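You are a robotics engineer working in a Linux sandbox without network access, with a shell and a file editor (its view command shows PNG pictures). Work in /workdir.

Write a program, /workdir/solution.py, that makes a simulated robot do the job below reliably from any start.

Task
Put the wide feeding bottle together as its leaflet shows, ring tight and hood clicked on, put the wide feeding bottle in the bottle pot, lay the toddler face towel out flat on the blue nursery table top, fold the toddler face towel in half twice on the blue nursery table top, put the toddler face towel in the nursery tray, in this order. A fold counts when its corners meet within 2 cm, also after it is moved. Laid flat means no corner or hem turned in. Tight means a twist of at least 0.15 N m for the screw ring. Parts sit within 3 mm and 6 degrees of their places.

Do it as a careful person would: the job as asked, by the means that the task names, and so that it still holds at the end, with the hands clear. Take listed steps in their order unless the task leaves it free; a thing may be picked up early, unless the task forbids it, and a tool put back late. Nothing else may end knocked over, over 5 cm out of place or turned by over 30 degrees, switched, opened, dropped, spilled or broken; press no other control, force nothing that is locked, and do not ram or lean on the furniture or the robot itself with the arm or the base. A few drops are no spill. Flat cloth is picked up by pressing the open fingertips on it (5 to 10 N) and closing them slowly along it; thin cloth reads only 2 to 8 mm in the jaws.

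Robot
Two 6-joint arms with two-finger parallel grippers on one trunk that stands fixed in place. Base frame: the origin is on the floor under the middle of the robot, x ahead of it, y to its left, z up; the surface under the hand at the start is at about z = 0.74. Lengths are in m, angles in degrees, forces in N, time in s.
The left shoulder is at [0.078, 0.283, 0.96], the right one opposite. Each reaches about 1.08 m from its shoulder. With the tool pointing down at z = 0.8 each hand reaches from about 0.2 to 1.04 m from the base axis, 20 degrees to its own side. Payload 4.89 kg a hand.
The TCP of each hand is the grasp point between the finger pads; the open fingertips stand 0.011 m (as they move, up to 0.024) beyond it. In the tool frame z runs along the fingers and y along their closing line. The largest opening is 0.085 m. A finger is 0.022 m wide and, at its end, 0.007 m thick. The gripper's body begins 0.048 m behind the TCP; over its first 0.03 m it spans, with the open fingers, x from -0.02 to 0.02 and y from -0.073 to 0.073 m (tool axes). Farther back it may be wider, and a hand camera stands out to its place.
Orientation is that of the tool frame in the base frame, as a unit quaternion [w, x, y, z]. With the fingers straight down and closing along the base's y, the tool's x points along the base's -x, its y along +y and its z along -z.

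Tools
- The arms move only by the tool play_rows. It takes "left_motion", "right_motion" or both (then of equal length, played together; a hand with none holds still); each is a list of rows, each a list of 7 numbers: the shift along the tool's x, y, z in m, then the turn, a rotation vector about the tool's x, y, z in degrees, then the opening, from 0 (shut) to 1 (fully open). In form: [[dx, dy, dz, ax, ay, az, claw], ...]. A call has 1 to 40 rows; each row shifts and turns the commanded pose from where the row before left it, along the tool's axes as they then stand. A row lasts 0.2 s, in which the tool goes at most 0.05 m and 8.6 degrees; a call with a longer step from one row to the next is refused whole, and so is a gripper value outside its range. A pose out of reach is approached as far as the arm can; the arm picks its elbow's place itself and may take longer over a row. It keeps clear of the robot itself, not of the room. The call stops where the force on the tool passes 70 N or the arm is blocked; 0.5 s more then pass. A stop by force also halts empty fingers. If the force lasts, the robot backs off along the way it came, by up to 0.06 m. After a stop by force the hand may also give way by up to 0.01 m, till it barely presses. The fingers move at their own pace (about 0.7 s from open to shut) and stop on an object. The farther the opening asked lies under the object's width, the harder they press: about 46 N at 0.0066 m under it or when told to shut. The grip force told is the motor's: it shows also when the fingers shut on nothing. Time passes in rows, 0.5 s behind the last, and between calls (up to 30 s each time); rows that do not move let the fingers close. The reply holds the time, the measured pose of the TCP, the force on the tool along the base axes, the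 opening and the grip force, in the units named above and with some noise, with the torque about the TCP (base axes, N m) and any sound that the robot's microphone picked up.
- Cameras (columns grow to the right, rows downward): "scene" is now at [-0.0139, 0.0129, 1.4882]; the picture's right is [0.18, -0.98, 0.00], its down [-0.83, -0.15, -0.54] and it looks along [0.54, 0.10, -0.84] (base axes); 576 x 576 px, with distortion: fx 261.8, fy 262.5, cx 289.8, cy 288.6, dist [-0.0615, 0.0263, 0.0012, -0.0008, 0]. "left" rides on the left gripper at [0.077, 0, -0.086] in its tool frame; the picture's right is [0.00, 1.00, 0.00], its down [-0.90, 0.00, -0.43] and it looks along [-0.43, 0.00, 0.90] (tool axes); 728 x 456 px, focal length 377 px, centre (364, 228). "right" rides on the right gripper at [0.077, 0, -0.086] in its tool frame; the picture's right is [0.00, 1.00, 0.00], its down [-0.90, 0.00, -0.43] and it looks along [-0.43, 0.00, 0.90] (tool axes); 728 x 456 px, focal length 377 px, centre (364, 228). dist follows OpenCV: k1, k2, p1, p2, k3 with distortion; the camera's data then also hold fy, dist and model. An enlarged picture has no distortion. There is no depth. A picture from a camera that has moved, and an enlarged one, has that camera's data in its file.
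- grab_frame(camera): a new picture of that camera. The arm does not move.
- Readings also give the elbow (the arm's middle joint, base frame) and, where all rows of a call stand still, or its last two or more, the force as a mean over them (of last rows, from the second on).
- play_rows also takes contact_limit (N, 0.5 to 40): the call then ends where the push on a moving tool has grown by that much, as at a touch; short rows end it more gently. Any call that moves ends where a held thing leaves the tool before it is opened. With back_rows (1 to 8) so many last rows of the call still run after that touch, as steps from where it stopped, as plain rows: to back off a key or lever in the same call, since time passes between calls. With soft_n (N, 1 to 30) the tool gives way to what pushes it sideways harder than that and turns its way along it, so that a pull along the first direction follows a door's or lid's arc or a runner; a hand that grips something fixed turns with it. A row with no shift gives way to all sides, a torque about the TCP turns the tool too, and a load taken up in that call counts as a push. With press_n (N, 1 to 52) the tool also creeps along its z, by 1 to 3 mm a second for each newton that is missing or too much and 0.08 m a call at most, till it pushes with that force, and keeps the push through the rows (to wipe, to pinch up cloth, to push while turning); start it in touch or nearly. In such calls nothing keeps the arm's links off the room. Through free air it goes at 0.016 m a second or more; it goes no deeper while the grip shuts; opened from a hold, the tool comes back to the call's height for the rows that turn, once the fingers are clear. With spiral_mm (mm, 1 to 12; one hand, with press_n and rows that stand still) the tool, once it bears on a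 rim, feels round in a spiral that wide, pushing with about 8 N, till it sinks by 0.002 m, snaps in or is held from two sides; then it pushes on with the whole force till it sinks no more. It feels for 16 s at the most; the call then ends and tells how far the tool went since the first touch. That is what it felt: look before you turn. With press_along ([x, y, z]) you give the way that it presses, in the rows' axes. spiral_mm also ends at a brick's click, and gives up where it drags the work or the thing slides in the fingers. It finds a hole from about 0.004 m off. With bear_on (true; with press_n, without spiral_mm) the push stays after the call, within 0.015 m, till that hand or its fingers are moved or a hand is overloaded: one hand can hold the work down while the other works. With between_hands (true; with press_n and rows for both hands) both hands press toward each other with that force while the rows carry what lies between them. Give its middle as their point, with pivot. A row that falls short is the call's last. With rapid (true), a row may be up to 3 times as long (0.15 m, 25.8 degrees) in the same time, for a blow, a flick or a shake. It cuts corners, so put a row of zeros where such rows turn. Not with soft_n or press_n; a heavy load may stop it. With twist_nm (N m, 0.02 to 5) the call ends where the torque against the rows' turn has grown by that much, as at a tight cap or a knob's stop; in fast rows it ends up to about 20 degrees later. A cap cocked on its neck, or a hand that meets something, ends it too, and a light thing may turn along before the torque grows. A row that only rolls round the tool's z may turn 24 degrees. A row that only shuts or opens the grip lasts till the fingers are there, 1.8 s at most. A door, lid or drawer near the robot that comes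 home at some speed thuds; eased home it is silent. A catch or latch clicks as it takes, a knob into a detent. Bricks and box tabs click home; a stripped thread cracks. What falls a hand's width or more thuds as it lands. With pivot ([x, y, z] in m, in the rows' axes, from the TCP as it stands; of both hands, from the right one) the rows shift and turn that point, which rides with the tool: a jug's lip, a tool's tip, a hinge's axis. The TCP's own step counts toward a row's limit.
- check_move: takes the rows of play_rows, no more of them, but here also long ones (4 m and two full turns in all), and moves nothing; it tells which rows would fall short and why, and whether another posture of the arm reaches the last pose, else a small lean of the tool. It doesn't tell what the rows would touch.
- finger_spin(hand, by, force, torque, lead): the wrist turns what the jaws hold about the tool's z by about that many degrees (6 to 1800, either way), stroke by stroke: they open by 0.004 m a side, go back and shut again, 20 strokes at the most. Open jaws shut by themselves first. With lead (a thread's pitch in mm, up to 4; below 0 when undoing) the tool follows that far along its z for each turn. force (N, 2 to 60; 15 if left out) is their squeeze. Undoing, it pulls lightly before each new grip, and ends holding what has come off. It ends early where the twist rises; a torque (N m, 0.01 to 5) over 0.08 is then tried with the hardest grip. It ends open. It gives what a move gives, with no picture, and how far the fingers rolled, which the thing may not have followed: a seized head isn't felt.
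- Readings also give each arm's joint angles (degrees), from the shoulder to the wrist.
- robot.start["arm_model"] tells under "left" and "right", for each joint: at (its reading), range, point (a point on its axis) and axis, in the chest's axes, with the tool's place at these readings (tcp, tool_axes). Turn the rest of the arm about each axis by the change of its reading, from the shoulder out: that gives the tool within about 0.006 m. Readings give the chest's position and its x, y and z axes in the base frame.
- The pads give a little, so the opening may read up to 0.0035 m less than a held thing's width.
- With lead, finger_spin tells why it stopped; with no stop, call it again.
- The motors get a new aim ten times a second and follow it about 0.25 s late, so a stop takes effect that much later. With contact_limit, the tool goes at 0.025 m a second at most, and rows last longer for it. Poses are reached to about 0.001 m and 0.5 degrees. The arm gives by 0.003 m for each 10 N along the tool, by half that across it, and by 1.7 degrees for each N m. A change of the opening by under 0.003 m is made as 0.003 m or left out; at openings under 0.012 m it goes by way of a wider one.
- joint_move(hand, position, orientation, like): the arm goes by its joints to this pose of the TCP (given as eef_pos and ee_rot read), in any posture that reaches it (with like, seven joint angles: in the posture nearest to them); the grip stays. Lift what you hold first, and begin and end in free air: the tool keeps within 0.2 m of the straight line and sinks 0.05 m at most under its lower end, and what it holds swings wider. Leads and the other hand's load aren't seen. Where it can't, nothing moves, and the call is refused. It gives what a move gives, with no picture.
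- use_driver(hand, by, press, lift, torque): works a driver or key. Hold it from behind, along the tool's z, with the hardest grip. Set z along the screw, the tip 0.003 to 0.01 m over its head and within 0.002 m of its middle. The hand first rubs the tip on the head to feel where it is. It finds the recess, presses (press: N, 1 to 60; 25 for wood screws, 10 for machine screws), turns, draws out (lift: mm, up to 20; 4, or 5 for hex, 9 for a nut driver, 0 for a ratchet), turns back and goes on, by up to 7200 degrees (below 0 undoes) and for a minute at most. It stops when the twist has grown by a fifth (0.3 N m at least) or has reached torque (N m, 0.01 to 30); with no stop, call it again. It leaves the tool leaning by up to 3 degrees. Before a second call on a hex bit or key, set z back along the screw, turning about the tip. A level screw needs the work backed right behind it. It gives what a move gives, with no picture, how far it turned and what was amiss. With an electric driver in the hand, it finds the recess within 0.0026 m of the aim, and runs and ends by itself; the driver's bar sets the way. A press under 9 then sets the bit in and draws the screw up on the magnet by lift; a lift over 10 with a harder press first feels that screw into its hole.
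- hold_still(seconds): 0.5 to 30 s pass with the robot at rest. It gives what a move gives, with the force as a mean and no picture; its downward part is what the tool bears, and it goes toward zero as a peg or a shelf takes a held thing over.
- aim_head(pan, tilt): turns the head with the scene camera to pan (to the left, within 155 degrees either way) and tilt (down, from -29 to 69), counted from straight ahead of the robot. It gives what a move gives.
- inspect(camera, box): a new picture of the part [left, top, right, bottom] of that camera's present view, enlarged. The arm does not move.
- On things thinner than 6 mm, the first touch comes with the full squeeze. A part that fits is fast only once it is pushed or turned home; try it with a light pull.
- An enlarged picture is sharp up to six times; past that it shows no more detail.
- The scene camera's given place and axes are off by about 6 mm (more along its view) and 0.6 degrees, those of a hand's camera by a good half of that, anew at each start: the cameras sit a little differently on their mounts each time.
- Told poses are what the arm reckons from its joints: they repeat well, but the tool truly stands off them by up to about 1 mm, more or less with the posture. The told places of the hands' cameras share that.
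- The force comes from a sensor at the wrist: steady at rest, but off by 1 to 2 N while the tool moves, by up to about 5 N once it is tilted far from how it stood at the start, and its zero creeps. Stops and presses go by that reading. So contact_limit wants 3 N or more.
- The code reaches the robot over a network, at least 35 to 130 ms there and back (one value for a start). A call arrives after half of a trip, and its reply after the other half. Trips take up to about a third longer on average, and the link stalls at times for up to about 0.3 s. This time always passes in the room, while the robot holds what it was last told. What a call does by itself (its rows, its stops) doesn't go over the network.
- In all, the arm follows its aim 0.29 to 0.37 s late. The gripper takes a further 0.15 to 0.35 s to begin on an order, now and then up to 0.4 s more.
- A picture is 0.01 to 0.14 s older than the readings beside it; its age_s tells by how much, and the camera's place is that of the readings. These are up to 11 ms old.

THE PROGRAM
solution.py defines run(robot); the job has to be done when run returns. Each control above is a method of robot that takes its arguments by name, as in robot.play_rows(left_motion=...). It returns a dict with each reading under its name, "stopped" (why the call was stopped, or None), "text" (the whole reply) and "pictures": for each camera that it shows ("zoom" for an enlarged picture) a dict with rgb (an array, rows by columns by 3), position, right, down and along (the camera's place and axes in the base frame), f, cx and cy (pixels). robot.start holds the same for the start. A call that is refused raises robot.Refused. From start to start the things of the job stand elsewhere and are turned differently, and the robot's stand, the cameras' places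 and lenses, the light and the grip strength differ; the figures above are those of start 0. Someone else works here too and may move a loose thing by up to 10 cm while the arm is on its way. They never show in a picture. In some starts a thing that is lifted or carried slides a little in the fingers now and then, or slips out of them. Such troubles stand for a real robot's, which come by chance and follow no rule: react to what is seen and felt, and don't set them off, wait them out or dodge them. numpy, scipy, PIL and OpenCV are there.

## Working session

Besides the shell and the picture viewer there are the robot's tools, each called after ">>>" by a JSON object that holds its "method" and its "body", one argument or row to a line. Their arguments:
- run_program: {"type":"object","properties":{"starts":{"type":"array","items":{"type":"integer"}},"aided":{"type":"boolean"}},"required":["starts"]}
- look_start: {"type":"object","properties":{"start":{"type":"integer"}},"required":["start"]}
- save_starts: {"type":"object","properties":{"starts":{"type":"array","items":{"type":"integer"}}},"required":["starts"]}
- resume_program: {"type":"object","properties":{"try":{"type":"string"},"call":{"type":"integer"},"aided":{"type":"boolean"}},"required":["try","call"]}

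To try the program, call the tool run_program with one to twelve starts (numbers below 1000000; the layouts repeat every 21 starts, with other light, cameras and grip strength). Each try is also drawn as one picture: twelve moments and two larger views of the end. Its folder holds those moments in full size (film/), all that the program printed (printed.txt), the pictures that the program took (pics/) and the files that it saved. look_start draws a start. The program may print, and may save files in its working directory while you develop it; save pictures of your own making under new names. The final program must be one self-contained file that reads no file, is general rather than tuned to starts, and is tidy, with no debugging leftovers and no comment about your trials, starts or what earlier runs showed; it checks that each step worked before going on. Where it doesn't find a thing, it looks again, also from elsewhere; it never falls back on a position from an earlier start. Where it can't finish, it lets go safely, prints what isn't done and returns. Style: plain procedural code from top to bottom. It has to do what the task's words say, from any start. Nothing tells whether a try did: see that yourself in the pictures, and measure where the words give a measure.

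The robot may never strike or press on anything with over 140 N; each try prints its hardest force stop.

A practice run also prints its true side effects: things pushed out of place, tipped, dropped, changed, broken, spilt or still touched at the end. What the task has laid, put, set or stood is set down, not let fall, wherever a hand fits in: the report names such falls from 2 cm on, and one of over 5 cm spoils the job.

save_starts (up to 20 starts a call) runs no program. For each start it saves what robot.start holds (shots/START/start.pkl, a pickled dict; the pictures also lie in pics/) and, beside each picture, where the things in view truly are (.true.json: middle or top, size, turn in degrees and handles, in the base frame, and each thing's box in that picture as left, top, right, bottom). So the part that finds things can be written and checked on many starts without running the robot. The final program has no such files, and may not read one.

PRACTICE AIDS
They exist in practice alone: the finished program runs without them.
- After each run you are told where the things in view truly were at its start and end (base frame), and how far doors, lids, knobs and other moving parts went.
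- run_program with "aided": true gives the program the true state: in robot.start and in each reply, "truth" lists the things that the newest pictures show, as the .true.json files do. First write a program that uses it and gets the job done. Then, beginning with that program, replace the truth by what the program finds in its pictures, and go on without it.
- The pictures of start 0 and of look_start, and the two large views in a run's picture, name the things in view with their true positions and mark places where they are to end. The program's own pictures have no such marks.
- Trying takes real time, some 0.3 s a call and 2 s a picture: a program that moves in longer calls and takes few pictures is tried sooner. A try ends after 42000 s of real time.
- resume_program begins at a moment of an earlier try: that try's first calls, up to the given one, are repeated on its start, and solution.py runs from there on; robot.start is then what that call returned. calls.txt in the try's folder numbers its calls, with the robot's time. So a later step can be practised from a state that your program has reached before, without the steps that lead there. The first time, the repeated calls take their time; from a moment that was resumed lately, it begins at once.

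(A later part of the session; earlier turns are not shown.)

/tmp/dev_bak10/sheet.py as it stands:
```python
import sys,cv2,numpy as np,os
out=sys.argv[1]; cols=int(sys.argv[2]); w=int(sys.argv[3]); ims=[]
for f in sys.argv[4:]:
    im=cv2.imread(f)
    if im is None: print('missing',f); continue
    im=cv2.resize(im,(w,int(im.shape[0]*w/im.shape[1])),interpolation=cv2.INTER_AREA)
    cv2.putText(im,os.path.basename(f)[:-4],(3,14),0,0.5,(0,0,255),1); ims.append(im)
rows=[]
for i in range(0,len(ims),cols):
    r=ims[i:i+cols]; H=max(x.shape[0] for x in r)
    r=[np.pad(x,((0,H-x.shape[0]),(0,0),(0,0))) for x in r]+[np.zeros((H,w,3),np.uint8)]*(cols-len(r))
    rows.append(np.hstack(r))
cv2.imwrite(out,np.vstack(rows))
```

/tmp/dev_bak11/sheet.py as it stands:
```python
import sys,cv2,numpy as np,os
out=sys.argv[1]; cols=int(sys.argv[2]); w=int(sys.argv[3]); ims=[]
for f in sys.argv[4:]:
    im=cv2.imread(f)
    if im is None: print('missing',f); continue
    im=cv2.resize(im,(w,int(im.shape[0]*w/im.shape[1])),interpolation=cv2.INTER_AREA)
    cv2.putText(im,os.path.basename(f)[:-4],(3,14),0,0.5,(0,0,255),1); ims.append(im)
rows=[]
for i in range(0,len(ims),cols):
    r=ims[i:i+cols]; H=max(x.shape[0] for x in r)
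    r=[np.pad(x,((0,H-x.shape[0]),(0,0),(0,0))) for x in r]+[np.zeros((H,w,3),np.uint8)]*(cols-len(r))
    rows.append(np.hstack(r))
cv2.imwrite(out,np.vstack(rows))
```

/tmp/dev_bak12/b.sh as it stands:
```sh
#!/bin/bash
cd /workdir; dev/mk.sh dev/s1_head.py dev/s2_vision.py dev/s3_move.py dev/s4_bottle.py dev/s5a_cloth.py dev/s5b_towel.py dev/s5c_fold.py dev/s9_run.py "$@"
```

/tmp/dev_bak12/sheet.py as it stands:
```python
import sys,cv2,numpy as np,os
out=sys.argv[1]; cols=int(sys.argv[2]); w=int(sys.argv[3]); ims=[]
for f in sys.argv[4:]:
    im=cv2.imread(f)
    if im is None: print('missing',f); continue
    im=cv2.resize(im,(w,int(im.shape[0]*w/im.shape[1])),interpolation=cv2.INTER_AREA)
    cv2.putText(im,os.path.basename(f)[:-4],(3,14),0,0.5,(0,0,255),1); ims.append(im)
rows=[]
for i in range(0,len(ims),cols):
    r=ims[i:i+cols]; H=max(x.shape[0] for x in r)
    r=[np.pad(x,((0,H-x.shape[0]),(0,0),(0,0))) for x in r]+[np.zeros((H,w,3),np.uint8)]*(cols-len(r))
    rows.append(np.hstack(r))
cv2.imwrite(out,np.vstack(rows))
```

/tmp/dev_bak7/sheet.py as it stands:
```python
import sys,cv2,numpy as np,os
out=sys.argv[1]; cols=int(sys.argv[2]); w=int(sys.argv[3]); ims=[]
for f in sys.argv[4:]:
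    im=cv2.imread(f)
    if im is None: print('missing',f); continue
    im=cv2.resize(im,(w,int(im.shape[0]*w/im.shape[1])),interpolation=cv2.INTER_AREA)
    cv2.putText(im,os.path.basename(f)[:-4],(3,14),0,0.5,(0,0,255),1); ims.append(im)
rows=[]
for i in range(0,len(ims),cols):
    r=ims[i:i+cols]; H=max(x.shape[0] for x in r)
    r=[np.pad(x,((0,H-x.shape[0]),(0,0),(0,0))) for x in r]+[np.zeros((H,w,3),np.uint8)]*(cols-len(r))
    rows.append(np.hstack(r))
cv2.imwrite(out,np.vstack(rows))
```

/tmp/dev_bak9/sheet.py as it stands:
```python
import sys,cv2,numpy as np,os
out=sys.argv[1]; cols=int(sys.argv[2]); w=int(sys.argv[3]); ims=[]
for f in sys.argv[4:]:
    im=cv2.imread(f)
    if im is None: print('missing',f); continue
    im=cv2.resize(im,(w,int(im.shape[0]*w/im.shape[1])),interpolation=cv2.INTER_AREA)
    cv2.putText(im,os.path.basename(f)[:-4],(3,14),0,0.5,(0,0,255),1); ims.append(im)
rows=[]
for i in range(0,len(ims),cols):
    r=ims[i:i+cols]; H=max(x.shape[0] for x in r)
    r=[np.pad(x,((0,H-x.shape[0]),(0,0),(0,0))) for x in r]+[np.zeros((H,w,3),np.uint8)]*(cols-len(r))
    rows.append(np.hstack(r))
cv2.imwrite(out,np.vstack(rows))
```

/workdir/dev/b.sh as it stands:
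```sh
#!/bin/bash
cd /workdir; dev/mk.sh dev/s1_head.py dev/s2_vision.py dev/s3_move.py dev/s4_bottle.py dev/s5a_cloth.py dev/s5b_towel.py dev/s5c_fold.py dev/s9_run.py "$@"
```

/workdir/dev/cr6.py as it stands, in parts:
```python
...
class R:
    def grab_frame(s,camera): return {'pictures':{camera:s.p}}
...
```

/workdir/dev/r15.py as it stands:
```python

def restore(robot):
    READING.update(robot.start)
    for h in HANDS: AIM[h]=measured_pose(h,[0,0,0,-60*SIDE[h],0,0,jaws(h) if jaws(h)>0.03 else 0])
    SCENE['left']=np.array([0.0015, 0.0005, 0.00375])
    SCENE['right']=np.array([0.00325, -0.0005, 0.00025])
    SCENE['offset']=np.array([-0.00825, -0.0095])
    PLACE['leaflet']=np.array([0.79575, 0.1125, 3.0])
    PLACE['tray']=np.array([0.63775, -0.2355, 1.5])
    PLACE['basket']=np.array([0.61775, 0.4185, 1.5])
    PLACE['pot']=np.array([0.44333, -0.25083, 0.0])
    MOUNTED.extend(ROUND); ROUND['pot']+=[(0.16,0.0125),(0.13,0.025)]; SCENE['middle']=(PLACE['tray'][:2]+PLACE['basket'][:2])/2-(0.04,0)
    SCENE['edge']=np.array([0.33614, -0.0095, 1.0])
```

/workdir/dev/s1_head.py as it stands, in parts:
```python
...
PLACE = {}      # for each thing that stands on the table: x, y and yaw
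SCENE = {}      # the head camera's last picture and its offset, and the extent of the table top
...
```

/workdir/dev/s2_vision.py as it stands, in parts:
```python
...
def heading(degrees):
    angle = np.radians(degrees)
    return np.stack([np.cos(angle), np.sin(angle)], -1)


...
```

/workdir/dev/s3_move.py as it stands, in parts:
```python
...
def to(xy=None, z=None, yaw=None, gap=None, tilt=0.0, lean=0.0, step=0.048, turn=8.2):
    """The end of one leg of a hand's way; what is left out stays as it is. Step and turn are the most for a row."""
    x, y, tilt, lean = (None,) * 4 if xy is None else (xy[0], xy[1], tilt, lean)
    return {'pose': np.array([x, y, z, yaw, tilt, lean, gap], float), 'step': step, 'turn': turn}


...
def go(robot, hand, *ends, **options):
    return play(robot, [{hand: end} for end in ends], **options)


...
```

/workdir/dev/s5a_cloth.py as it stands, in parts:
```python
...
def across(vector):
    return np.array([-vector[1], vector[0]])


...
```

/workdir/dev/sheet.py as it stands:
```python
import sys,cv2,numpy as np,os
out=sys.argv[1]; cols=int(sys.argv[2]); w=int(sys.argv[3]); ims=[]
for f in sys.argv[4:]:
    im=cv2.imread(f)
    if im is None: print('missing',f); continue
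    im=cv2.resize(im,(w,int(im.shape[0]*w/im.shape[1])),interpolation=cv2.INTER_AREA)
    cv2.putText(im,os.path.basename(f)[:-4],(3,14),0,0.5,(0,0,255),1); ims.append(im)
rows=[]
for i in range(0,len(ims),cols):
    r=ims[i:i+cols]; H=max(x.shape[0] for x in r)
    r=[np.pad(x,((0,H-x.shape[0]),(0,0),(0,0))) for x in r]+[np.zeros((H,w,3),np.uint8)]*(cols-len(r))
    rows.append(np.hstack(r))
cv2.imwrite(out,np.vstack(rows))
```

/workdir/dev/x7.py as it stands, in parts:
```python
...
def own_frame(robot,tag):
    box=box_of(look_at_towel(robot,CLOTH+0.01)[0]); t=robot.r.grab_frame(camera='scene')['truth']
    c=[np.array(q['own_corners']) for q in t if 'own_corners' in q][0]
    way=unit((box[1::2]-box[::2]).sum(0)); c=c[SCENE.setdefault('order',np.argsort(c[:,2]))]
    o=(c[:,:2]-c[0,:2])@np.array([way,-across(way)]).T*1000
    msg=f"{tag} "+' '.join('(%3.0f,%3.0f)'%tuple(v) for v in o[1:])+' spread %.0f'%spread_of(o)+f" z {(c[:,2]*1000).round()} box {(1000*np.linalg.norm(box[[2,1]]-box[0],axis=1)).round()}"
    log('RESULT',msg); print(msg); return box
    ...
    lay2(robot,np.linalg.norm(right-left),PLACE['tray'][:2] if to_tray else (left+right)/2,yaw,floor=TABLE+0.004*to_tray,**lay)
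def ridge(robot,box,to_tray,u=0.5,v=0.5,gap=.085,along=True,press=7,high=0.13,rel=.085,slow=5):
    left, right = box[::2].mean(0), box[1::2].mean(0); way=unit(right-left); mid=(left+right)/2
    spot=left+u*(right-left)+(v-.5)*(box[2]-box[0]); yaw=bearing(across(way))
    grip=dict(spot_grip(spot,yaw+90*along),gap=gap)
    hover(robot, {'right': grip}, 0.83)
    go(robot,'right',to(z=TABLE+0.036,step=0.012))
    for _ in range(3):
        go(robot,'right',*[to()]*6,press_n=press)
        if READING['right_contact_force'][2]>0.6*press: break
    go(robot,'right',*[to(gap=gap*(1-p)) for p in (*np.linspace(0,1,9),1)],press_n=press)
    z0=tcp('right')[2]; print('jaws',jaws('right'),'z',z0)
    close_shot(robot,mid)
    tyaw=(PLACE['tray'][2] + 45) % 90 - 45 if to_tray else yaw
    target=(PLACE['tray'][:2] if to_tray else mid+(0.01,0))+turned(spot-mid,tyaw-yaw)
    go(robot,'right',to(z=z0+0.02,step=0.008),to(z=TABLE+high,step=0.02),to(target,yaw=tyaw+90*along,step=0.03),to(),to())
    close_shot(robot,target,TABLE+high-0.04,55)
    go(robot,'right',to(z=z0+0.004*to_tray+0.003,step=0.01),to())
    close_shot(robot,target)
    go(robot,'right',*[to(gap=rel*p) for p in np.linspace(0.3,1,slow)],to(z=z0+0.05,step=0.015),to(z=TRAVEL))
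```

```bash
cd /workdir; d=$(ls -d runs/* | tail -1); cut -c1-150 $d/log.txt | grep -v -E "survey|look_at|hover"; python3 dev/sheet.py /tmp/a.png 4 420 $(ls $d/*.jpg | grep -v -E "00[12]_" | awk '/look_at/{n++; if(n%2)next}1')
```

```text
    box_of 155.2,179.1 fill 0.93
RESULT start ( 13, -7) ( 15, -1) (  7, -3) spread 15 z [743. 749. 754. 762.] box [155. 179.]
#5 553s ridge:1804<experiment R(533.3,-14.2,774.9) o85.1 F(-0.5,1,0)  
#6 555s ridge:1806<experiment R(533.5,-14.3,765.4) o85.1 F(-1.2,0,4.5) T(-5,-15,-4) {'press_n': 7} 
#7 561s ridge:1808<experiment R(534,-13.2,778.1) o18.5 F(-0.3,2.5,7.8) T(-15,-12,-13) {'press_n': 7} 
#8 PIC 008_s_ridge_experiment towel (516,-73,743) (521,-86,748) (514,-87,754) (510,-79,763) open 0.17
#9 564s ridge:1813<experiment R(542.9,-13.5,869.7) o17.5 F(-0.8,0.7,0)  
#10 PIC 010_s_ridge_experiment towel (532,-74,822) (530,-86,837) (524,-87,844) (521,-79,854) open 0.15
#11 567s ridge:1815<experiment R(543.5,-13.3,786.4) o17.5 F(-3.2,-0.4,13.8)  
#12 PIC 012_s_ridge_experiment towel (521,-66,750) (521,-82,761) (518,-84,767) (518,-77,774) open 0.16
#13 573s ridge:1817<experiment R(542.6,-13.8,924.4) o85.1 F(-1.4,0.9,-0.2)  
    box_of 138,174.5 fill 0.79
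RESULT ridge v.42 u.55 table ( 10, 35) ( 12, 42) (  5, 44) spread 44 z [743. 743. 747. 753.] box [138. 175.]
#19 582s ridge:1804<experiment R(527.5,-13.3,775.5) o75.2 F(-0.7,1.3,0.4)  
#20 584s ridge:1806<experiment R(527.8,-12.9,767) o75.6 F(-1,0.6,4) T(-8,-31,-1) {'press_n': 7} 
#21 586s ridge:1806<experiment R(527.9,-13.1,765.3) o75.9 F(0.3,0.7,6.8) T(-6,-34,-1) {'press_n': 7} 
#22 590s ridge:1808<experiment R(529.4,-12.6,778) o20.1 F(2,0.4,10.4) T(-5,-16,-6) {'press_n': 7} 
#23 PIC 023_s_ridge_experiment towel (521,-75,743) (506,-76,747) (501,-79,752) (497,-71,760) open 0.15
#24 595s ridge:1813<experiment R(633.3,-235.8,869) o19.1 F(-1,2.1,-0.9)  
#25 PIC 025_s_ridge_experiment towel (625,-295,827) (612,-301,837) (607,-304,843) (602,-295,850) open 0.14
#26 598s ridge:1815<experiment R(633.7,-235.5,785.9) o19.1 F(-1,0.6,3)  
#27 PIC 027_s_ridge_experiment towel (619,-293,747) (612,-300,754) (607,-303,760) (602,-295,767) open 0.14
#28 602s ridge:1817<experiment R(633.3,-235.7,924.3) o85.1 F(-0.7,-0.2,-0.4)  
    box_of 137.1,185.3 fill 0.73
RESULT ridge gap75 tray ( -1, 36) (  4, 42) ( -5, 47) spread 47 z [747. 747. 751. 758.] box [137. 185.]
END wall 557
```

View /tmp/a.png

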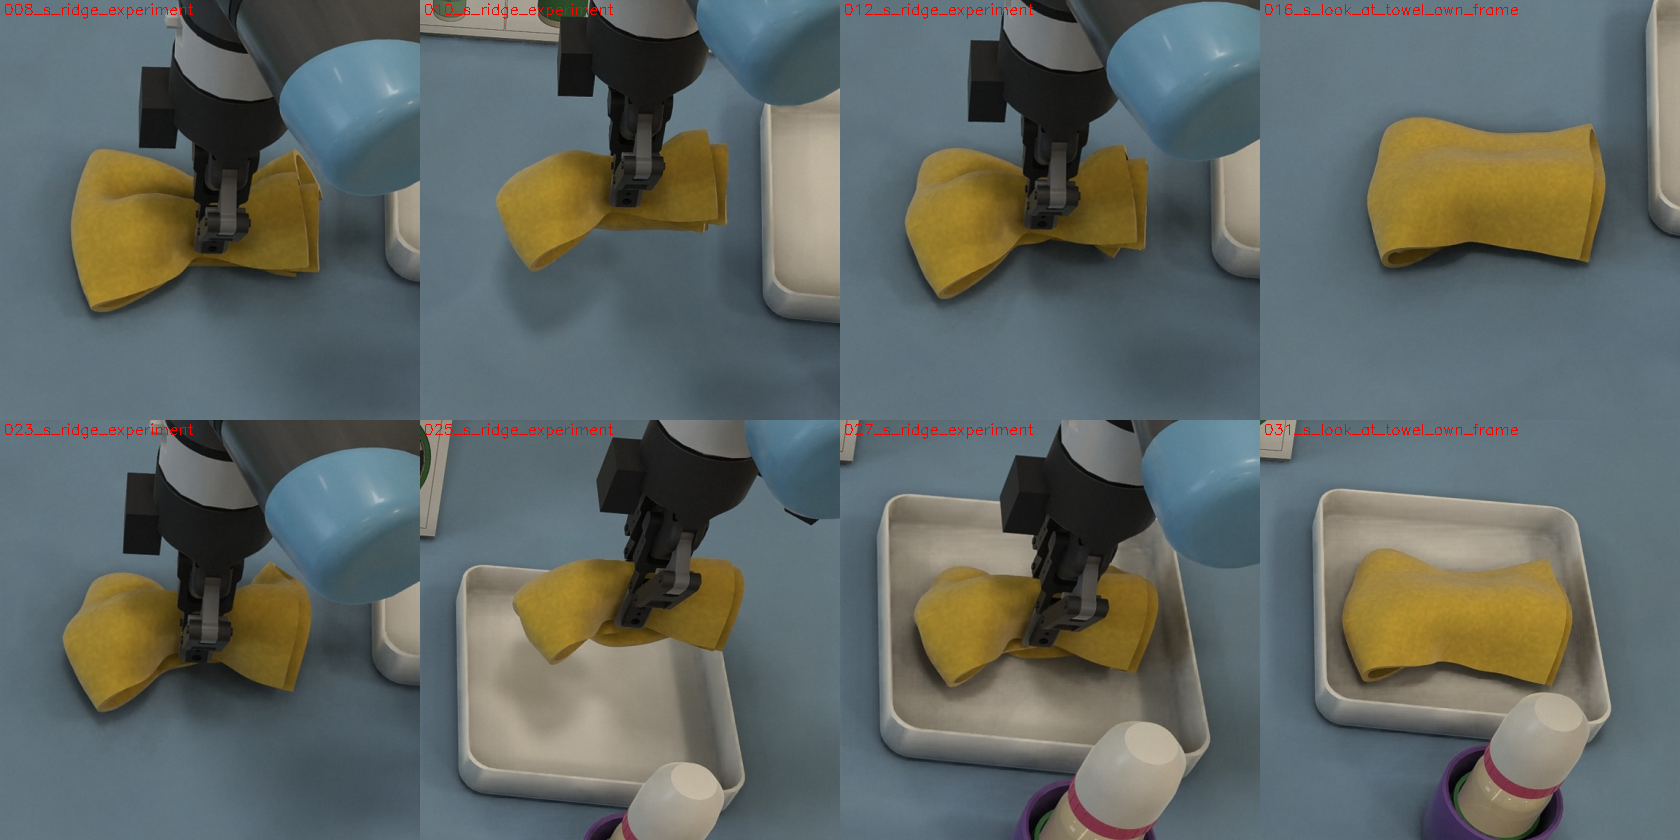

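```bash
cd /workdir; python3 - <<'E'
s=open('dev/x7.py').read()
s=s.replace("high=0.13,rel=.085,slow=5):","high=0.13,rel=.085,slow=5,drag=0,lean=0):")
s=s.replace("to(target,yaw=tyaw+90*along,step=0.03),to(),to())","to(target-drag*heading(tyaw),yaw=tyaw+90*along,step=0.03,lean=lean),to(),to())")
s=s.replace("    go(robot,'right',to(z=z0+0.004*to_tray+0.003,step=0.01),to())","    z1=z0+0.004*to_tray+0.005; go(robot,'right',to(z=z1+0.045,step=0.02),to(target,z1+0.012,step=0.01),to(z=z1,step=0.01),to())")
open('dev/x7.py','w').write(s)
E
cat > dev/x7a.py <<'E'
def experiment(robot):
    restore(robot)
    box=own_frame(robot,'start')
    ridge(robot,box,False,v=0.57,u=0.47,gap=.075); box=own_frame(robot,'ridge v.57 u.47 gap75 table')
    ridge(robot,box,True,v=0.55,u=0.5,gap=.085,drag=0.02); box=own_frame(robot,'ridge v.55 drag tray')
E
dev/b.sh dev/dbg.py dev/r15.py dev/x7.py dev/x7a.py
```

```text
(no output)
```

>>> {"method": "resume_program", "body": {
  "try": "028_start15",
  "call": 295,
  "aided": true
}}

```text
start 15: the program ran to its end; ended at 604 s after 34 calls; force stops 0; side effects: none; picture: runs/032_start15/film.png
truly, at the start (base frame, m): wide feeding bottle middle [0.427, 0.046, 0.792], turned 98.0 degrees; grip sleeve middle [0.71, 0.185, 0.756], turned -36.0 degrees; air vent middle [0.622, 0.129, 0.75], turned -121.0 degrees; amber teat middle [0.545, 0.011, 0.76], turned 124.0 degrees; screw ring middle [0.629, 0.003, 0.751], turned 110.0 degrees; teat hood middle [0.725, -0.02, 0.766], turned 66.0 degrees; toddler face towel middle [0.58, 0.422, 0.765], its own corners [[0.661, 0.452, 0.775], [0.67, 0.382, 0.749], [0.652, 0.403, 0.756], [0.5, 0.51, 0.766]], 27% lying open; blue nursery table top top [0.705, 0.1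, 0.74], turned -90.0 degrees; nursery tray top [0.635, -0.233, 0.744], turned -88.0 degrees; nursery tray middle [0.635, -0.233, 0.757], turned -88.0 degrees; bottle pot middle [0.441, -0.247, 0.77], turned -63.0 degrees; small towel basket middle [0.617, 0.412, 0.762], turned -88.0 degrees
truly, at the end (base frame, m): wide feeding bottle middle [0.44, -0.248, 0.796], turned 114.0 degrees; grip sleeve middle [0.441, -0.248, 0.771], turned -16.0 degrees; screw ring middle [0.44, -0.248, 0.849], turned 158.0 degrees; teat hood middle [0.44, -0.248, 0.875], turned -24.0 degrees; toddler face towel middle [0.652, -0.231, 0.767], its own corners [[0.635, -0.291, 0.747], [0.633, -0.307, 0.747], [0.609, -0.316, 0.751], [0.598, -0.305, 0.754]], 22% lying open; blue nursery table top top [0.705, 0.1, 0.74], turned -90.0 degrees; nursery tray top [0.635, -0.233, 0.744], turned -88.0 degrees; small towel basket middle [0.617, 0.412, 0.762], turned -89.0 degrees; bottle pot middle [0.441, -0.247, 0.77], turned -63.0 degrees
start ( 13, -7) ( 15, -1) (  7, -3) spread 15 z [743. 749. 754. 762.] box [155. 179.]
jaws 0.0158 z 0.7781
ridge v.57 u.47 gap75 table ( 10, 13) ( 19, 28) (  7, 35) spread 35 z [743. 746. 745. 750.] box [138. 181.]
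jaws 0.0191 z 0.7753
ridge v.55 drag tray ( 16,  4) ( 21, 29) (  9, 39) spread 40 z [747. 747. 751. 754.] box [144. 192.]
```

```bash
cd /workdir; d=$(ls -d runs/* | tail -1); cut -c1-150 $d/log.txt | grep -v -E "survey|look_at|hover|RESULT|box_of"; python3 dev/sheet.py /tmp/a.png 4 420 $(ls $d/*.jpg | grep -v -E "00[12]_" | awk '/look_at/{n++; if(n%2)next}1')
```

```text
#5 553s ridge:1804<experiment R(554.1,3.3,775) o75.6 F(-0.6,1.5,0.3)  
#6 555s ridge:1806<experiment R(554.5,3.4,768.8) o75.9 F(-1.1,0.7,5) T(-11,1,-3) {'press_n': 7} 
#7 560s ridge:1808<experiment R(554.8,2.6,778.1) o15.8 F(-0.4,0.3,8.5) T(-16,-11,-4) {'press_n': 7} 
#8 PIC 008_s_ridge_experiment towel (495,-73,743) (504,-85,748) (497,-87,753) (495,-76,762) open 0.2
#9 563s ridge:1813<experiment R(563.9,3.2,869.1) o15.2 F(-1.4,0,0.2)  
#10 PIC 010_s_ridge_experiment towel (565,-63,763) (554,-81,792) (546,-85,797) (532,-74,802) open 0.15
#11 566s ridge:1815<experiment R(564.2,3.5,786.3) o15.2 F(-2.5,0.5,9.3)  
#12 PIC 012_s_ridge_experiment towel (548,-68,743) (536,-79,744) (528,-85,743) (508,-72,754) open 0.18
#13 571s ridge:1817<experiment R(564,3.2,924.4) o85.1 F(-0.6,0.9,0.7)  
#19 580s ridge:1804<experiment R(573.1,-3.7,775.7) o85.1 F(-0.5,0.8,0.7)  
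#20 582s ridge:1806<experiment R(573.1,-3.6,765.8) o85.1 F(-1.4,0.6,1.7) T(-8,-13,-3) {'press_n': 7} 
#21 584s ridge:1806<experiment R(573.1,-3.8,762.4) o85.1 F(-0.8,0.3,4.3) T(-13,7,1) {'press_n': 7} 
#22 589s ridge:1808<experiment R(573.9,-3.2,775.3) o19.1 F(0.3,1.1,7.6) T(0,9,-1) {'press_n': 7} 
#23 PIC 023_s_ridge_experiment towel (572,-63,742) (560,-72,743) (535,-82,743) (530,-70,747) open 0.15
#24 594s ridge:1813<experiment R(624.9,-236.5,871) o18.5 F(-1.4,1.5,-1.3)  
#25 PIC 025_s_ridge_experiment towel (627,-284,796) (607,-301,819) (588,-310,821) (582,-297,823) open 0.13
#26 596s ridge:1815<experiment R(645,-235.4,786.4) o18.5 F(-0.3,1.6,2.7)  
#27 PIC 027_s_ridge_experiment towel (633,-288,747) (633,-303,747) (605,-307,747) (593,-289,752) open 0.14
#28 601s ridge:1817<experiment R(644.7,-235.7,926.3) o85.1 F(-1.1,0.4,-0.7)  
END wall 643
```

View /tmp/a.png

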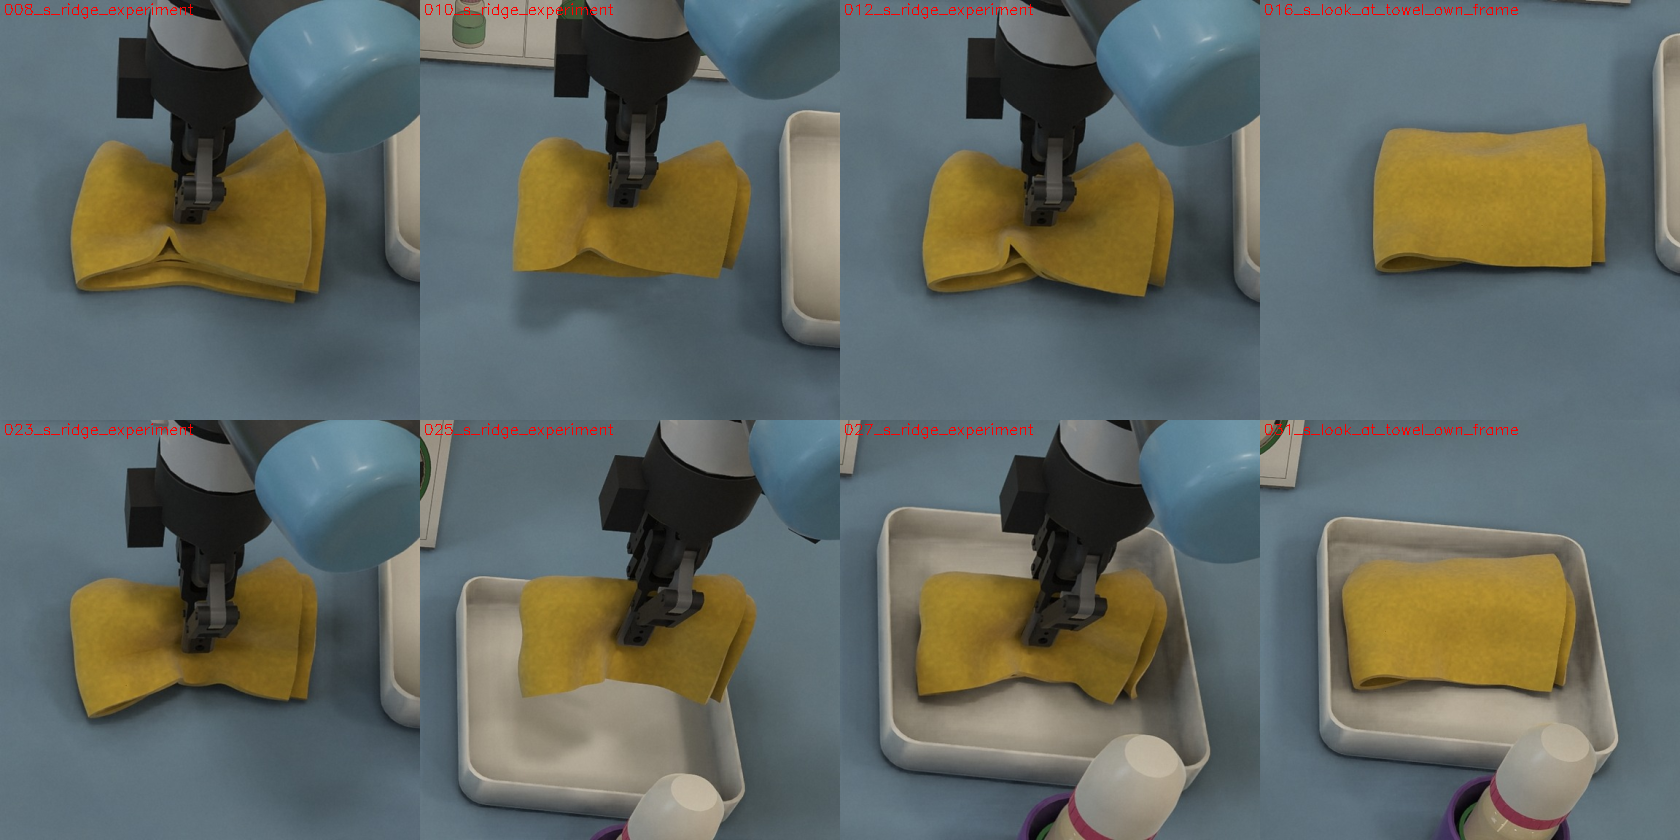

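```bash
cd /workdir; python3 - <<'E'
s=open('dev/x7.py').read()
s=s.replace("to(z=z1+0.045,step=0.02),to(target,z1+0.012,step=0.01),to(z=z1,step=0.01),to())","to(z=z1+top,step=0.02),to(target-0.62*drag*heading(tyaw),z1+top-0.02,step=0.012),to(target,z1+0.008,step=0.012),to(z=z1,step=0.01),to())")
s=s.replace("drag=0,lean=0):","drag=0,lean=0,top=0.068):").replace("high=0.13","high=0.15")
s=s.replace("target=(PLACE['tray'][:2] if to_tray else mid+(0.01,0))","target=(PLACE['tray'][:2]+(0.015,0) if to_tray else mid+(0.01,0))")
open('dev/x7.py','w').write(s)
E
cat > dev/x7a.py <<'E'
def experiment(robot):
    restore(robot)
    box=own_frame(robot,'start')
    ridge(robot,box,False,v=0.57,u=0.5,gap=.075,drag=0.08); box=own_frame(robot,'ridge v.57 u.5 gap75 drag80 table')
    ridge(robot,box,True,v=0.52,u=0.55,gap=.085,drag=0.07,top=0.055); box=own_frame(robot,'ridge v.52 u.55 drag70 tray')
E
dev/b.sh dev/dbg.py dev/r15.py dev/x7.py dev/x7a.py
```

```text
(no output)
```

>>> {"method": "resume_program", "body": {
  "try": "028_start15",
  "call": 295,
  "aided": true
}}

```text
start 15: the program ran to its end; ended at 610 s after 35 calls; force stops 0; side effects: none; picture: runs/033_start15/film.png
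truly, at the start (base frame, m): wide feeding bottle middle [0.427, 0.046, 0.792], turned 98.0 degrees; grip sleeve middle [0.71, 0.185, 0.756], turned -36.0 degrees; air vent middle [0.622, 0.129, 0.75], turned -121.0 degrees; amber teat middle [0.545, 0.011, 0.76], turned 124.0 degrees; screw ring middle [0.629, 0.003, 0.751], turned 110.0 degrees; teat hood middle [0.725, -0.02, 0.766], turned 66.0 degrees; toddler face towel middle [0.58, 0.422, 0.765], its own corners [[0.661, 0.452, 0.775], [0.67, 0.382, 0.749], [0.652, 0.403, 0.756], [0.5, 0.51, 0.766]], 27% lying open; blue nursery table top top [0.705, 0.1, 0.74], turned -90.0 degrees; nursery tray top [0.635, -0.233, 0.744], turned -88.0 degrees; nursery tray middle [0.635, -0.233, 0.757], turned -88.0 degrees; bottle pot middle [0.441, -0.247, 0.77], turned -63.0 degrees; small towel basket middle [0.617, 0.412, 0.762], turned -88.0 degrees
truly, at the end (base frame, m): wide feeding bottle middle [0.44, -0.248, 0.796], turned 114.0 degrees; grip sleeve middle [0.441, -0.248, 0.771], turned -16.0 degrees; screw ring middle [0.44, -0.248, 0.849], turned 158.0 degrees; teat hood middle [0.44, -0.248, 0.875], turned -24.0 degrees; toddler face towel middle [0.648, -0.236, 0.762], its own corners [[0.587, -0.308, 0.748], [0.601, -0.319, 0.752], [0.599, -0.324, 0.757], [0.595, -0.312, 0.763]], 24% lying open; blue nursery table top top [0.705, 0.1, 0.74], turned -90.0 degrees; nursery tray top [0.635, -0.233, 0.744], turned -88.0 degrees; small towel basket middle [0.617, 0.412, 0.762], turned -89.0 degrees; bottle pot middle [0.441, -0.247, 0.77], turned -63.0 degrees
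start ( 13, -7) ( 15, -1) (  7, -3) spread 15 z [743. 749. 754. 762.] box [155. 179.]
jaws 0.0165 z 0.7778
ridge v.57 u.5 gap75 drag80 table ( 17,-26) ( 21,-21) ( 10,-17) spread 31 z [747. 748. 754. 762.] box [166. 179.]
jaws 0.0211 z 0.7779
ridge v.52 u.55 drag70 tray ( 11,-14) ( 16,-12) (  4, -8) spread 20 z [748. 752. 757. 763.] box [144. 184.]
```

```bash
cd /workdir; d=$(ls -d runs/* | tail -1); cut -c1-150 $d/log.txt | grep -v -E "survey|look_at|hover|RESULT|box_of"; python3 dev/sheet.py /tmp/a.png 4 420 $(ls $d/*.jpg | grep -v -E "00[12]_" | awk '/look_at/{n++; if(n%2)next}1')
```

```text
#5 554s ridge:1804<experiment R(555.5,-2,774.9) o75.6 F(-1.2,0.3,0.9)  
#6 556s ridge:1806<experiment R(555.6,-1.6,769.4) o75.9 F(-1.3,0.2,3.6) T(-7,-10,0) {'press_n': 7} 
#7 558s ridge:1806<experiment R(555.5,-1.8,767.7) o76.6 F(-1.1,0,6.7) T(-7,-5,1) {'press_n': 7} 
#8 562s ridge:1808<experiment R(555.6,-2.3,777.8) o16.5 F(0.4,0,8) T(-8,0,-2) {'press_n': 7} 
#9 PIC 009_s_ridge_experiment towel (497,-73,743) (506,-86,748) (499,-87,753) (498,-75,763) open 0.19
#10 566s ridge:1813<experiment R(485.1,-12.2,890.1) o15.5 F(-1,1,0)  
#11 PIC 011_s_ridge_experiment towel (481,-78,786) (468,-97,823) (461,-101,829) (451,-90,836) open 0.16
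#12 570s ridge:1815<experiment R(565.5,-2,784.4) o15.5 F(0.4,0.4,4.5)  
#13 PIC 013_s_ridge_experiment towel (499,-73,748) (526,-88,747) (522,-92,752) (517,-81,760) open 0.2
#14 575s ridge:1817<experiment R(565,-2.1,924.6) o85.1 F(-0.4,0.6,-0.5)  
#20 583s ridge:1804<experiment R(553.8,-11.2,776.1) o85.1 F(-1,1.6,0.3)  
#21 585s ridge:1806<experiment R(553.6,-11.4,765) o85.1 F(-1,0.2,4) T(-6,0,2) {'press_n': 7} 
#22 587s ridge:1806<experiment R(553.7,-11.5,763.2) o85.1 F(-1.6,0.1,6.1) T(-12,5,5) {'press_n': 7} 
#23 594s ridge:1808<experiment R(554,-11,777.9) o21.1 F(-2,2,8.2) T(-9,-8,0) {'press_n': 7} 
#24 PIC 024_s_ridge_experiment towel (501,-66,751) (525,-83,744) (515,-84,749) (509,-70,756) open 0.15
#25 598s ridge:1813<experiment R(587.2,-246.7,890) o19.1 F(-1,0.9,-0.8)  
#26 PIC 026_s_ridge_experiment towel (571,-300,807) (553,-311,844) (545,-314,849) (540,-301,856) open 0.13
#27 602s ridge:1815<experiment R(657.3,-244.9,789.3) o19.1 F(-0.5,1.4,4.5)  
#28 PIC 028_s_ridge_experiment towel (611,-299,747) (621,-311,751) (616,-315,755) (612,-301,760) open 0.14
#29 608s ridge:1817<experiment R(657.1,-244.9,925.4) o85.1 F(-0.9,0.7,0.2)  
END wall 886
```

View /tmp/a.png

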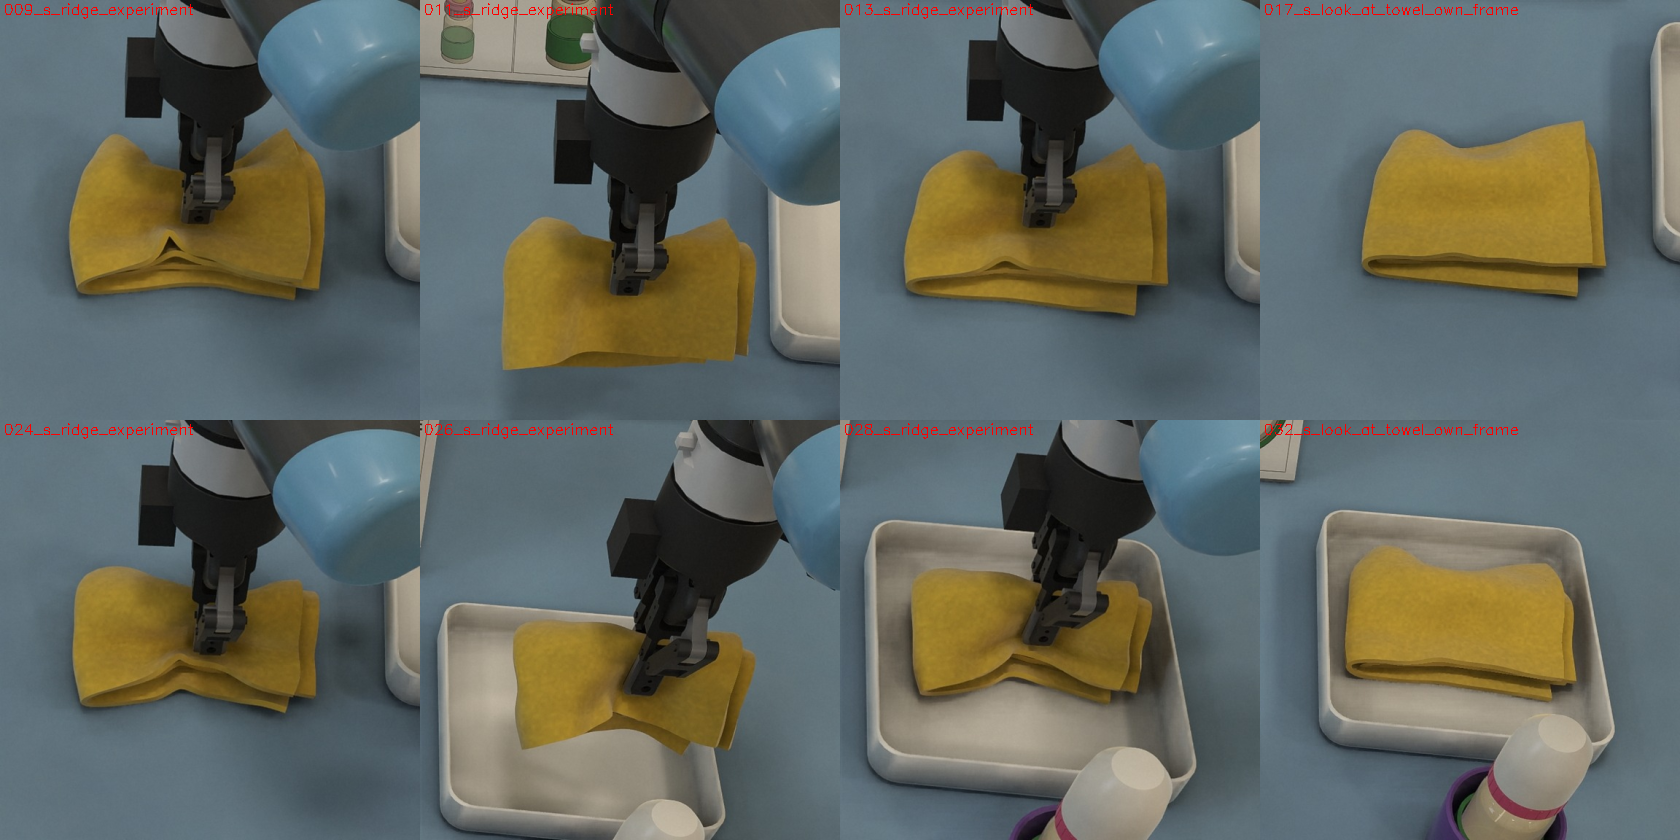

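```bash
cd /workdir
python3 - <<'E'
s=open('dev/x7.py').read()
s=s.replace("to(target-0.62*drag*heading(tyaw),z1+top-0.02,step=0.012)","to(target-0.55*drag*heading(tyaw),z1+top*0.68,step=0.012)").replace("to(target,z1+0.008,step=0.012)","to(target,z1+0.004,step=0.012)")
s=s.replace("spot=left+u*(right-left)+(v-.5)*(box[2]-box[0]); yaw","t=robot.r.grab_frame(camera='scene')['truth']; c=[np.array(q['own_corners']) for q in t if 'own_corners' in q][0][SCENE['order'][1:],:2].mean(0); spot=c-u*way+v*across(way); yaw")
open('dev/x7.py','w').write(s)
E
cat > dev/x7a.py <<'E'
def experiment(robot):
    restore(robot)
    box=own_frame(robot,'start')
    ridge(robot,box,False,v=0.052,u=0.085,drag=0.035,top=0.03,high=0.13); box=own_frame(robot,'ridge 52/85 drag35 table')
    ridge(robot,box,True,v=0.052,u=0.075,drag=0.035,top=0.03,high=0.13); box=own_frame(robot,'ridge 52/75 drag35 tray')
E
dev/b.sh dev/dbg.py dev/r15.py dev/x7.py dev/x7a.py; sed -n '/^def ridge/,$p' dev/x7.py
```

```text
def ridge(robot,box,to_tray,u=0.5,v=0.5,gap=.085,along=True,press=7,high=0.15,rel=.085,slow=5,drag=0,lean=0,top=0.068):
    left, right = box[::2].mean(0), box[1::2].mean(0); way=unit(right-left); mid=(left+right)/2
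    t=robot.r.grab_frame(camera='scene')['truth']; c=[np.array(q['own_corners']) for q in t if 'own_corners' in q][0][SCENE['order'][1:],:2].mean(0); spot=c-u*way+v*across(way); yaw=bearing(across(way))
    grip=dict(spot_grip(spot,yaw+90*along),gap=gap)
    hover(robot, {'right': grip}, 0.83)
    go(robot,'right',to(z=TABLE+0.036,step=0.012))
    for _ in range(3):
        go(robot,'right',*[to()]*6,press_n=press)
        if READING['right_contact_force'][2]>0.6*press: break
    go(robot,'right',*[to(gap=gap*(1-p)) for p in (*np.linspace(0,1,9),1)],press_n=press)
    z0=tcp('right')[2]; print('jaws',jaws('right'),'z',z0)
    close_shot(robot,mid)
    tyaw=(PLACE['tray'][2] + 45) % 90 - 45 if to_tray else yaw
    target=(PLACE['tray'][:2]+(0.015,0) if to_tray else mid+(0.01,0))+turned(spot-mid,tyaw-yaw)
    go(robot,'right',to(z=z0+0.02,step=0.008),to(z=TABLE+high,step=0.02),to(target-drag*heading(tyaw),yaw=tyaw+90*along,step=0.03,lean=lean),to(),to())
    close_shot(robot,target,TABLE+high-0.04,55)
    z1=z0+0.004*to_tray+0.005; go(robot,'right',to(z=z1+top,step=0.02),to(target-0.55*drag*heading(tyaw),z1+top*0.68,step=0.012),to(target,z1+0.004,step=0.012),to(z=z1,step=0.01),to())
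    close_shot(robot,target)
    go(robot,'right',*[to(gap=rel*p) for p in np.linspace(0.3,1,slow)],to(z=z0+0.05,step=0.015),to(z=TRAVEL))
```

>>> {"method": "resume_program", "body": {
  "try": "028_start15",
  "call": 295,
  "aided": true
}}

```text
start 15: the program ran to its end; ended at 608 s after 36 calls; force stops 0; side effects: none; picture: runs/034_start15/film.png
truly, at the start (base frame, m): wide feeding bottle middle [0.427, 0.046, 0.792], turned 98.0 degrees; grip sleeve middle [0.71, 0.185, 0.756], turned -36.0 degrees; air vent middle [0.622, 0.129, 0.75], turned -121.0 degrees; amber teat middle [0.545, 0.011, 0.76], turned 124.0 degrees; screw ring middle [0.629, 0.003, 0.751], turned 110.0 degrees; teat hood middle [0.725, -0.02, 0.766], turned 66.0 degrees; toddler face towel middle [0.58, 0.422, 0.765], its own corners [[0.661, 0.452, 0.775], [0.67, 0.382, 0.749], [0.652, 0.403, 0.756], [0.5, 0.51, 0.766]], 27% lying open; blue nursery table top top [0.705, 0.1, 0.74], turned -90.0 degrees; nursery tray top [0.635, -0.233, 0.744], turned -88.0 degrees; nursery tray middle [0.635, -0.233, 0.757], turned -88.0 degrees; bottle pot middle [0.441, -0.247, 0.77], turned -63.0 degrees; small towel basket middle [0.617, 0.412, 0.762], turned -88.0 degrees
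truly, at the end (base frame, m): wide feeding bottle middle [0.44, -0.248, 0.796], turned 114.0 degrees; grip sleeve middle [0.441, -0.248, 0.771], turned -16.0 degrees; screw ring middle [0.44, -0.248, 0.849], turned 158.0 degrees; teat hood middle [0.44, -0.248, 0.875], turned -24.0 degrees; toddler face towel middle [0.659, -0.228, 0.769], its own corners [[0.624, -0.294, 0.757], [0.633, -0.308, 0.762], [0.627, -0.314, 0.766], [0.621, -0.306, 0.771]], 17% lying open; blue nursery table top top [0.705, 0.1, 0.74], turned -90.0 degrees; nursery tray top [0.635, -0.233, 0.744], turned -88.0 degrees; small towel basket middle [0.617, 0.412, 0.762], turned -89.0 degrees; bottle pot middle [0.441, -0.247, 0.77], turned -63.0 degrees
start ( 13, -7) ( 15, -1) (  7, -3) spread 15 z [743. 749. 754. 762.] box [155. 179.]
jaws 0.0185 z 0.7794
ridge 52/85 drag35 table ( 14, -0) ( 17,  6) ( 11,  8) spread 18 z [749. 755. 759. 768.] box [103. 183.]
jaws 0.0201 z 0.7682
ridge 52/75 drag35 tray ( 15, -8) ( 20, -1) ( 12,  4) spread 20 z [757. 762. 766. 771.] box [126. 180.]
```

```bash
cd /workdir; d=$(ls -d runs/* | tail -1); cut -c1-150 $d/log.txt | grep -v -E "survey|look_at|hover|RESULT|box_of"; python3 dev/sheet.py /tmp/a.png 4 420 $(ls $d/*.jpg | grep -v -E "00[12]_" | awk '/look_at/{n++; if(n%2)next}1')
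```

```text
#5 553s ridge:1804<experiment R(532.6,-1.9,774.7) o85.1 F(-0.6,1.4,0.4)  
#6 555s ridge:1806<experiment R(533.1,-1.6,765.6) o85.1 F(-1,0.6,4.9) T(-13,-12,-2) {'press_n': 7} 
#7 561s ridge:1808<experiment R(533.3,-1.6,779.4) o18.5 F(-1.1,0.6,7.6) T(-13,-3,-9) {'press_n': 7} 
#8 PIC 008_s_ridge_experiment towel (504,-71,743) (508,-83,751) (503,-85,755) (502,-77,766) open 0.18
#9 564s ridge:1813<experiment R(507.8,-6.1,869.8) o17.5 F(-0.7,0.2,0)  
#10 PIC 010_s_ridge_experiment towel (491,-75,816) (486,-87,833) (482,-91,842) (479,-83,854) open 0.15
#11 567s ridge:1815<experiment R(543.2,-1.7,787) o17.5 F(-1.9,0.4,7.1)  
#12 PIC 012_s_ridge_experiment towel (515,-73,750) (519,-84,758) (515,-86,764) (514,-78,774) open 0.15
#13 572s ridge:1817<experiment R(542.5,-1.9,925.1) o85.1 F(-0.3,1.2,0.5)  
#19 583s ridge:1804<experiment R(539.6,-4.5,775.8) o85.1 F(-1.4,0.7,0.2)  
#20 585s ridge:1806<experiment R(539.7,-4.2,760.7) o85.1 F(-0.9,0.8,0.4) T(-8,-14,0) {'press_n': 7} 
#21 587s ridge:1806<experiment R(540.7,-3.8,754.5) o85.5 F(-0.6,1.1,5.2) T(-4,-37,0) {'press_n': 7} 
#22 592s ridge:1808<experiment R(541,-4,768.2) o20.1 F(1.2,0.6,8.5) T(-9,-23,-4) {'press_n': 7} 
#23 PIC 023_s_ridge_experiment towel (534,-67,748) (539,-80,755) (533,-84,756) (528,-77,760) open 0.12
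#24 597s ridge:1813<experiment R(619.4,-227.9,870) o18.8 F(-0.5,1.2,-0.8)  
#25 PIC 025_s_ridge_experiment towel (600,-288,839) (599,-301,853) (593,-305,858) (588,-295,862) open 0.12
#26 600s ridge:1815<experiment R(654.3,-226.8,778) o18.8 F(-0.6,0.3,1.2)  
#27 PIC 027_s_ridge_experiment towel (630,-286,754) (632,-300,763) (626,-304,766) (622,-293,771) open 0.12
#28 605s ridge:1817<experiment R(654,-226.9,925.7) o85.1 F(-1.2,0.6,0.6)  
END wall 773
```

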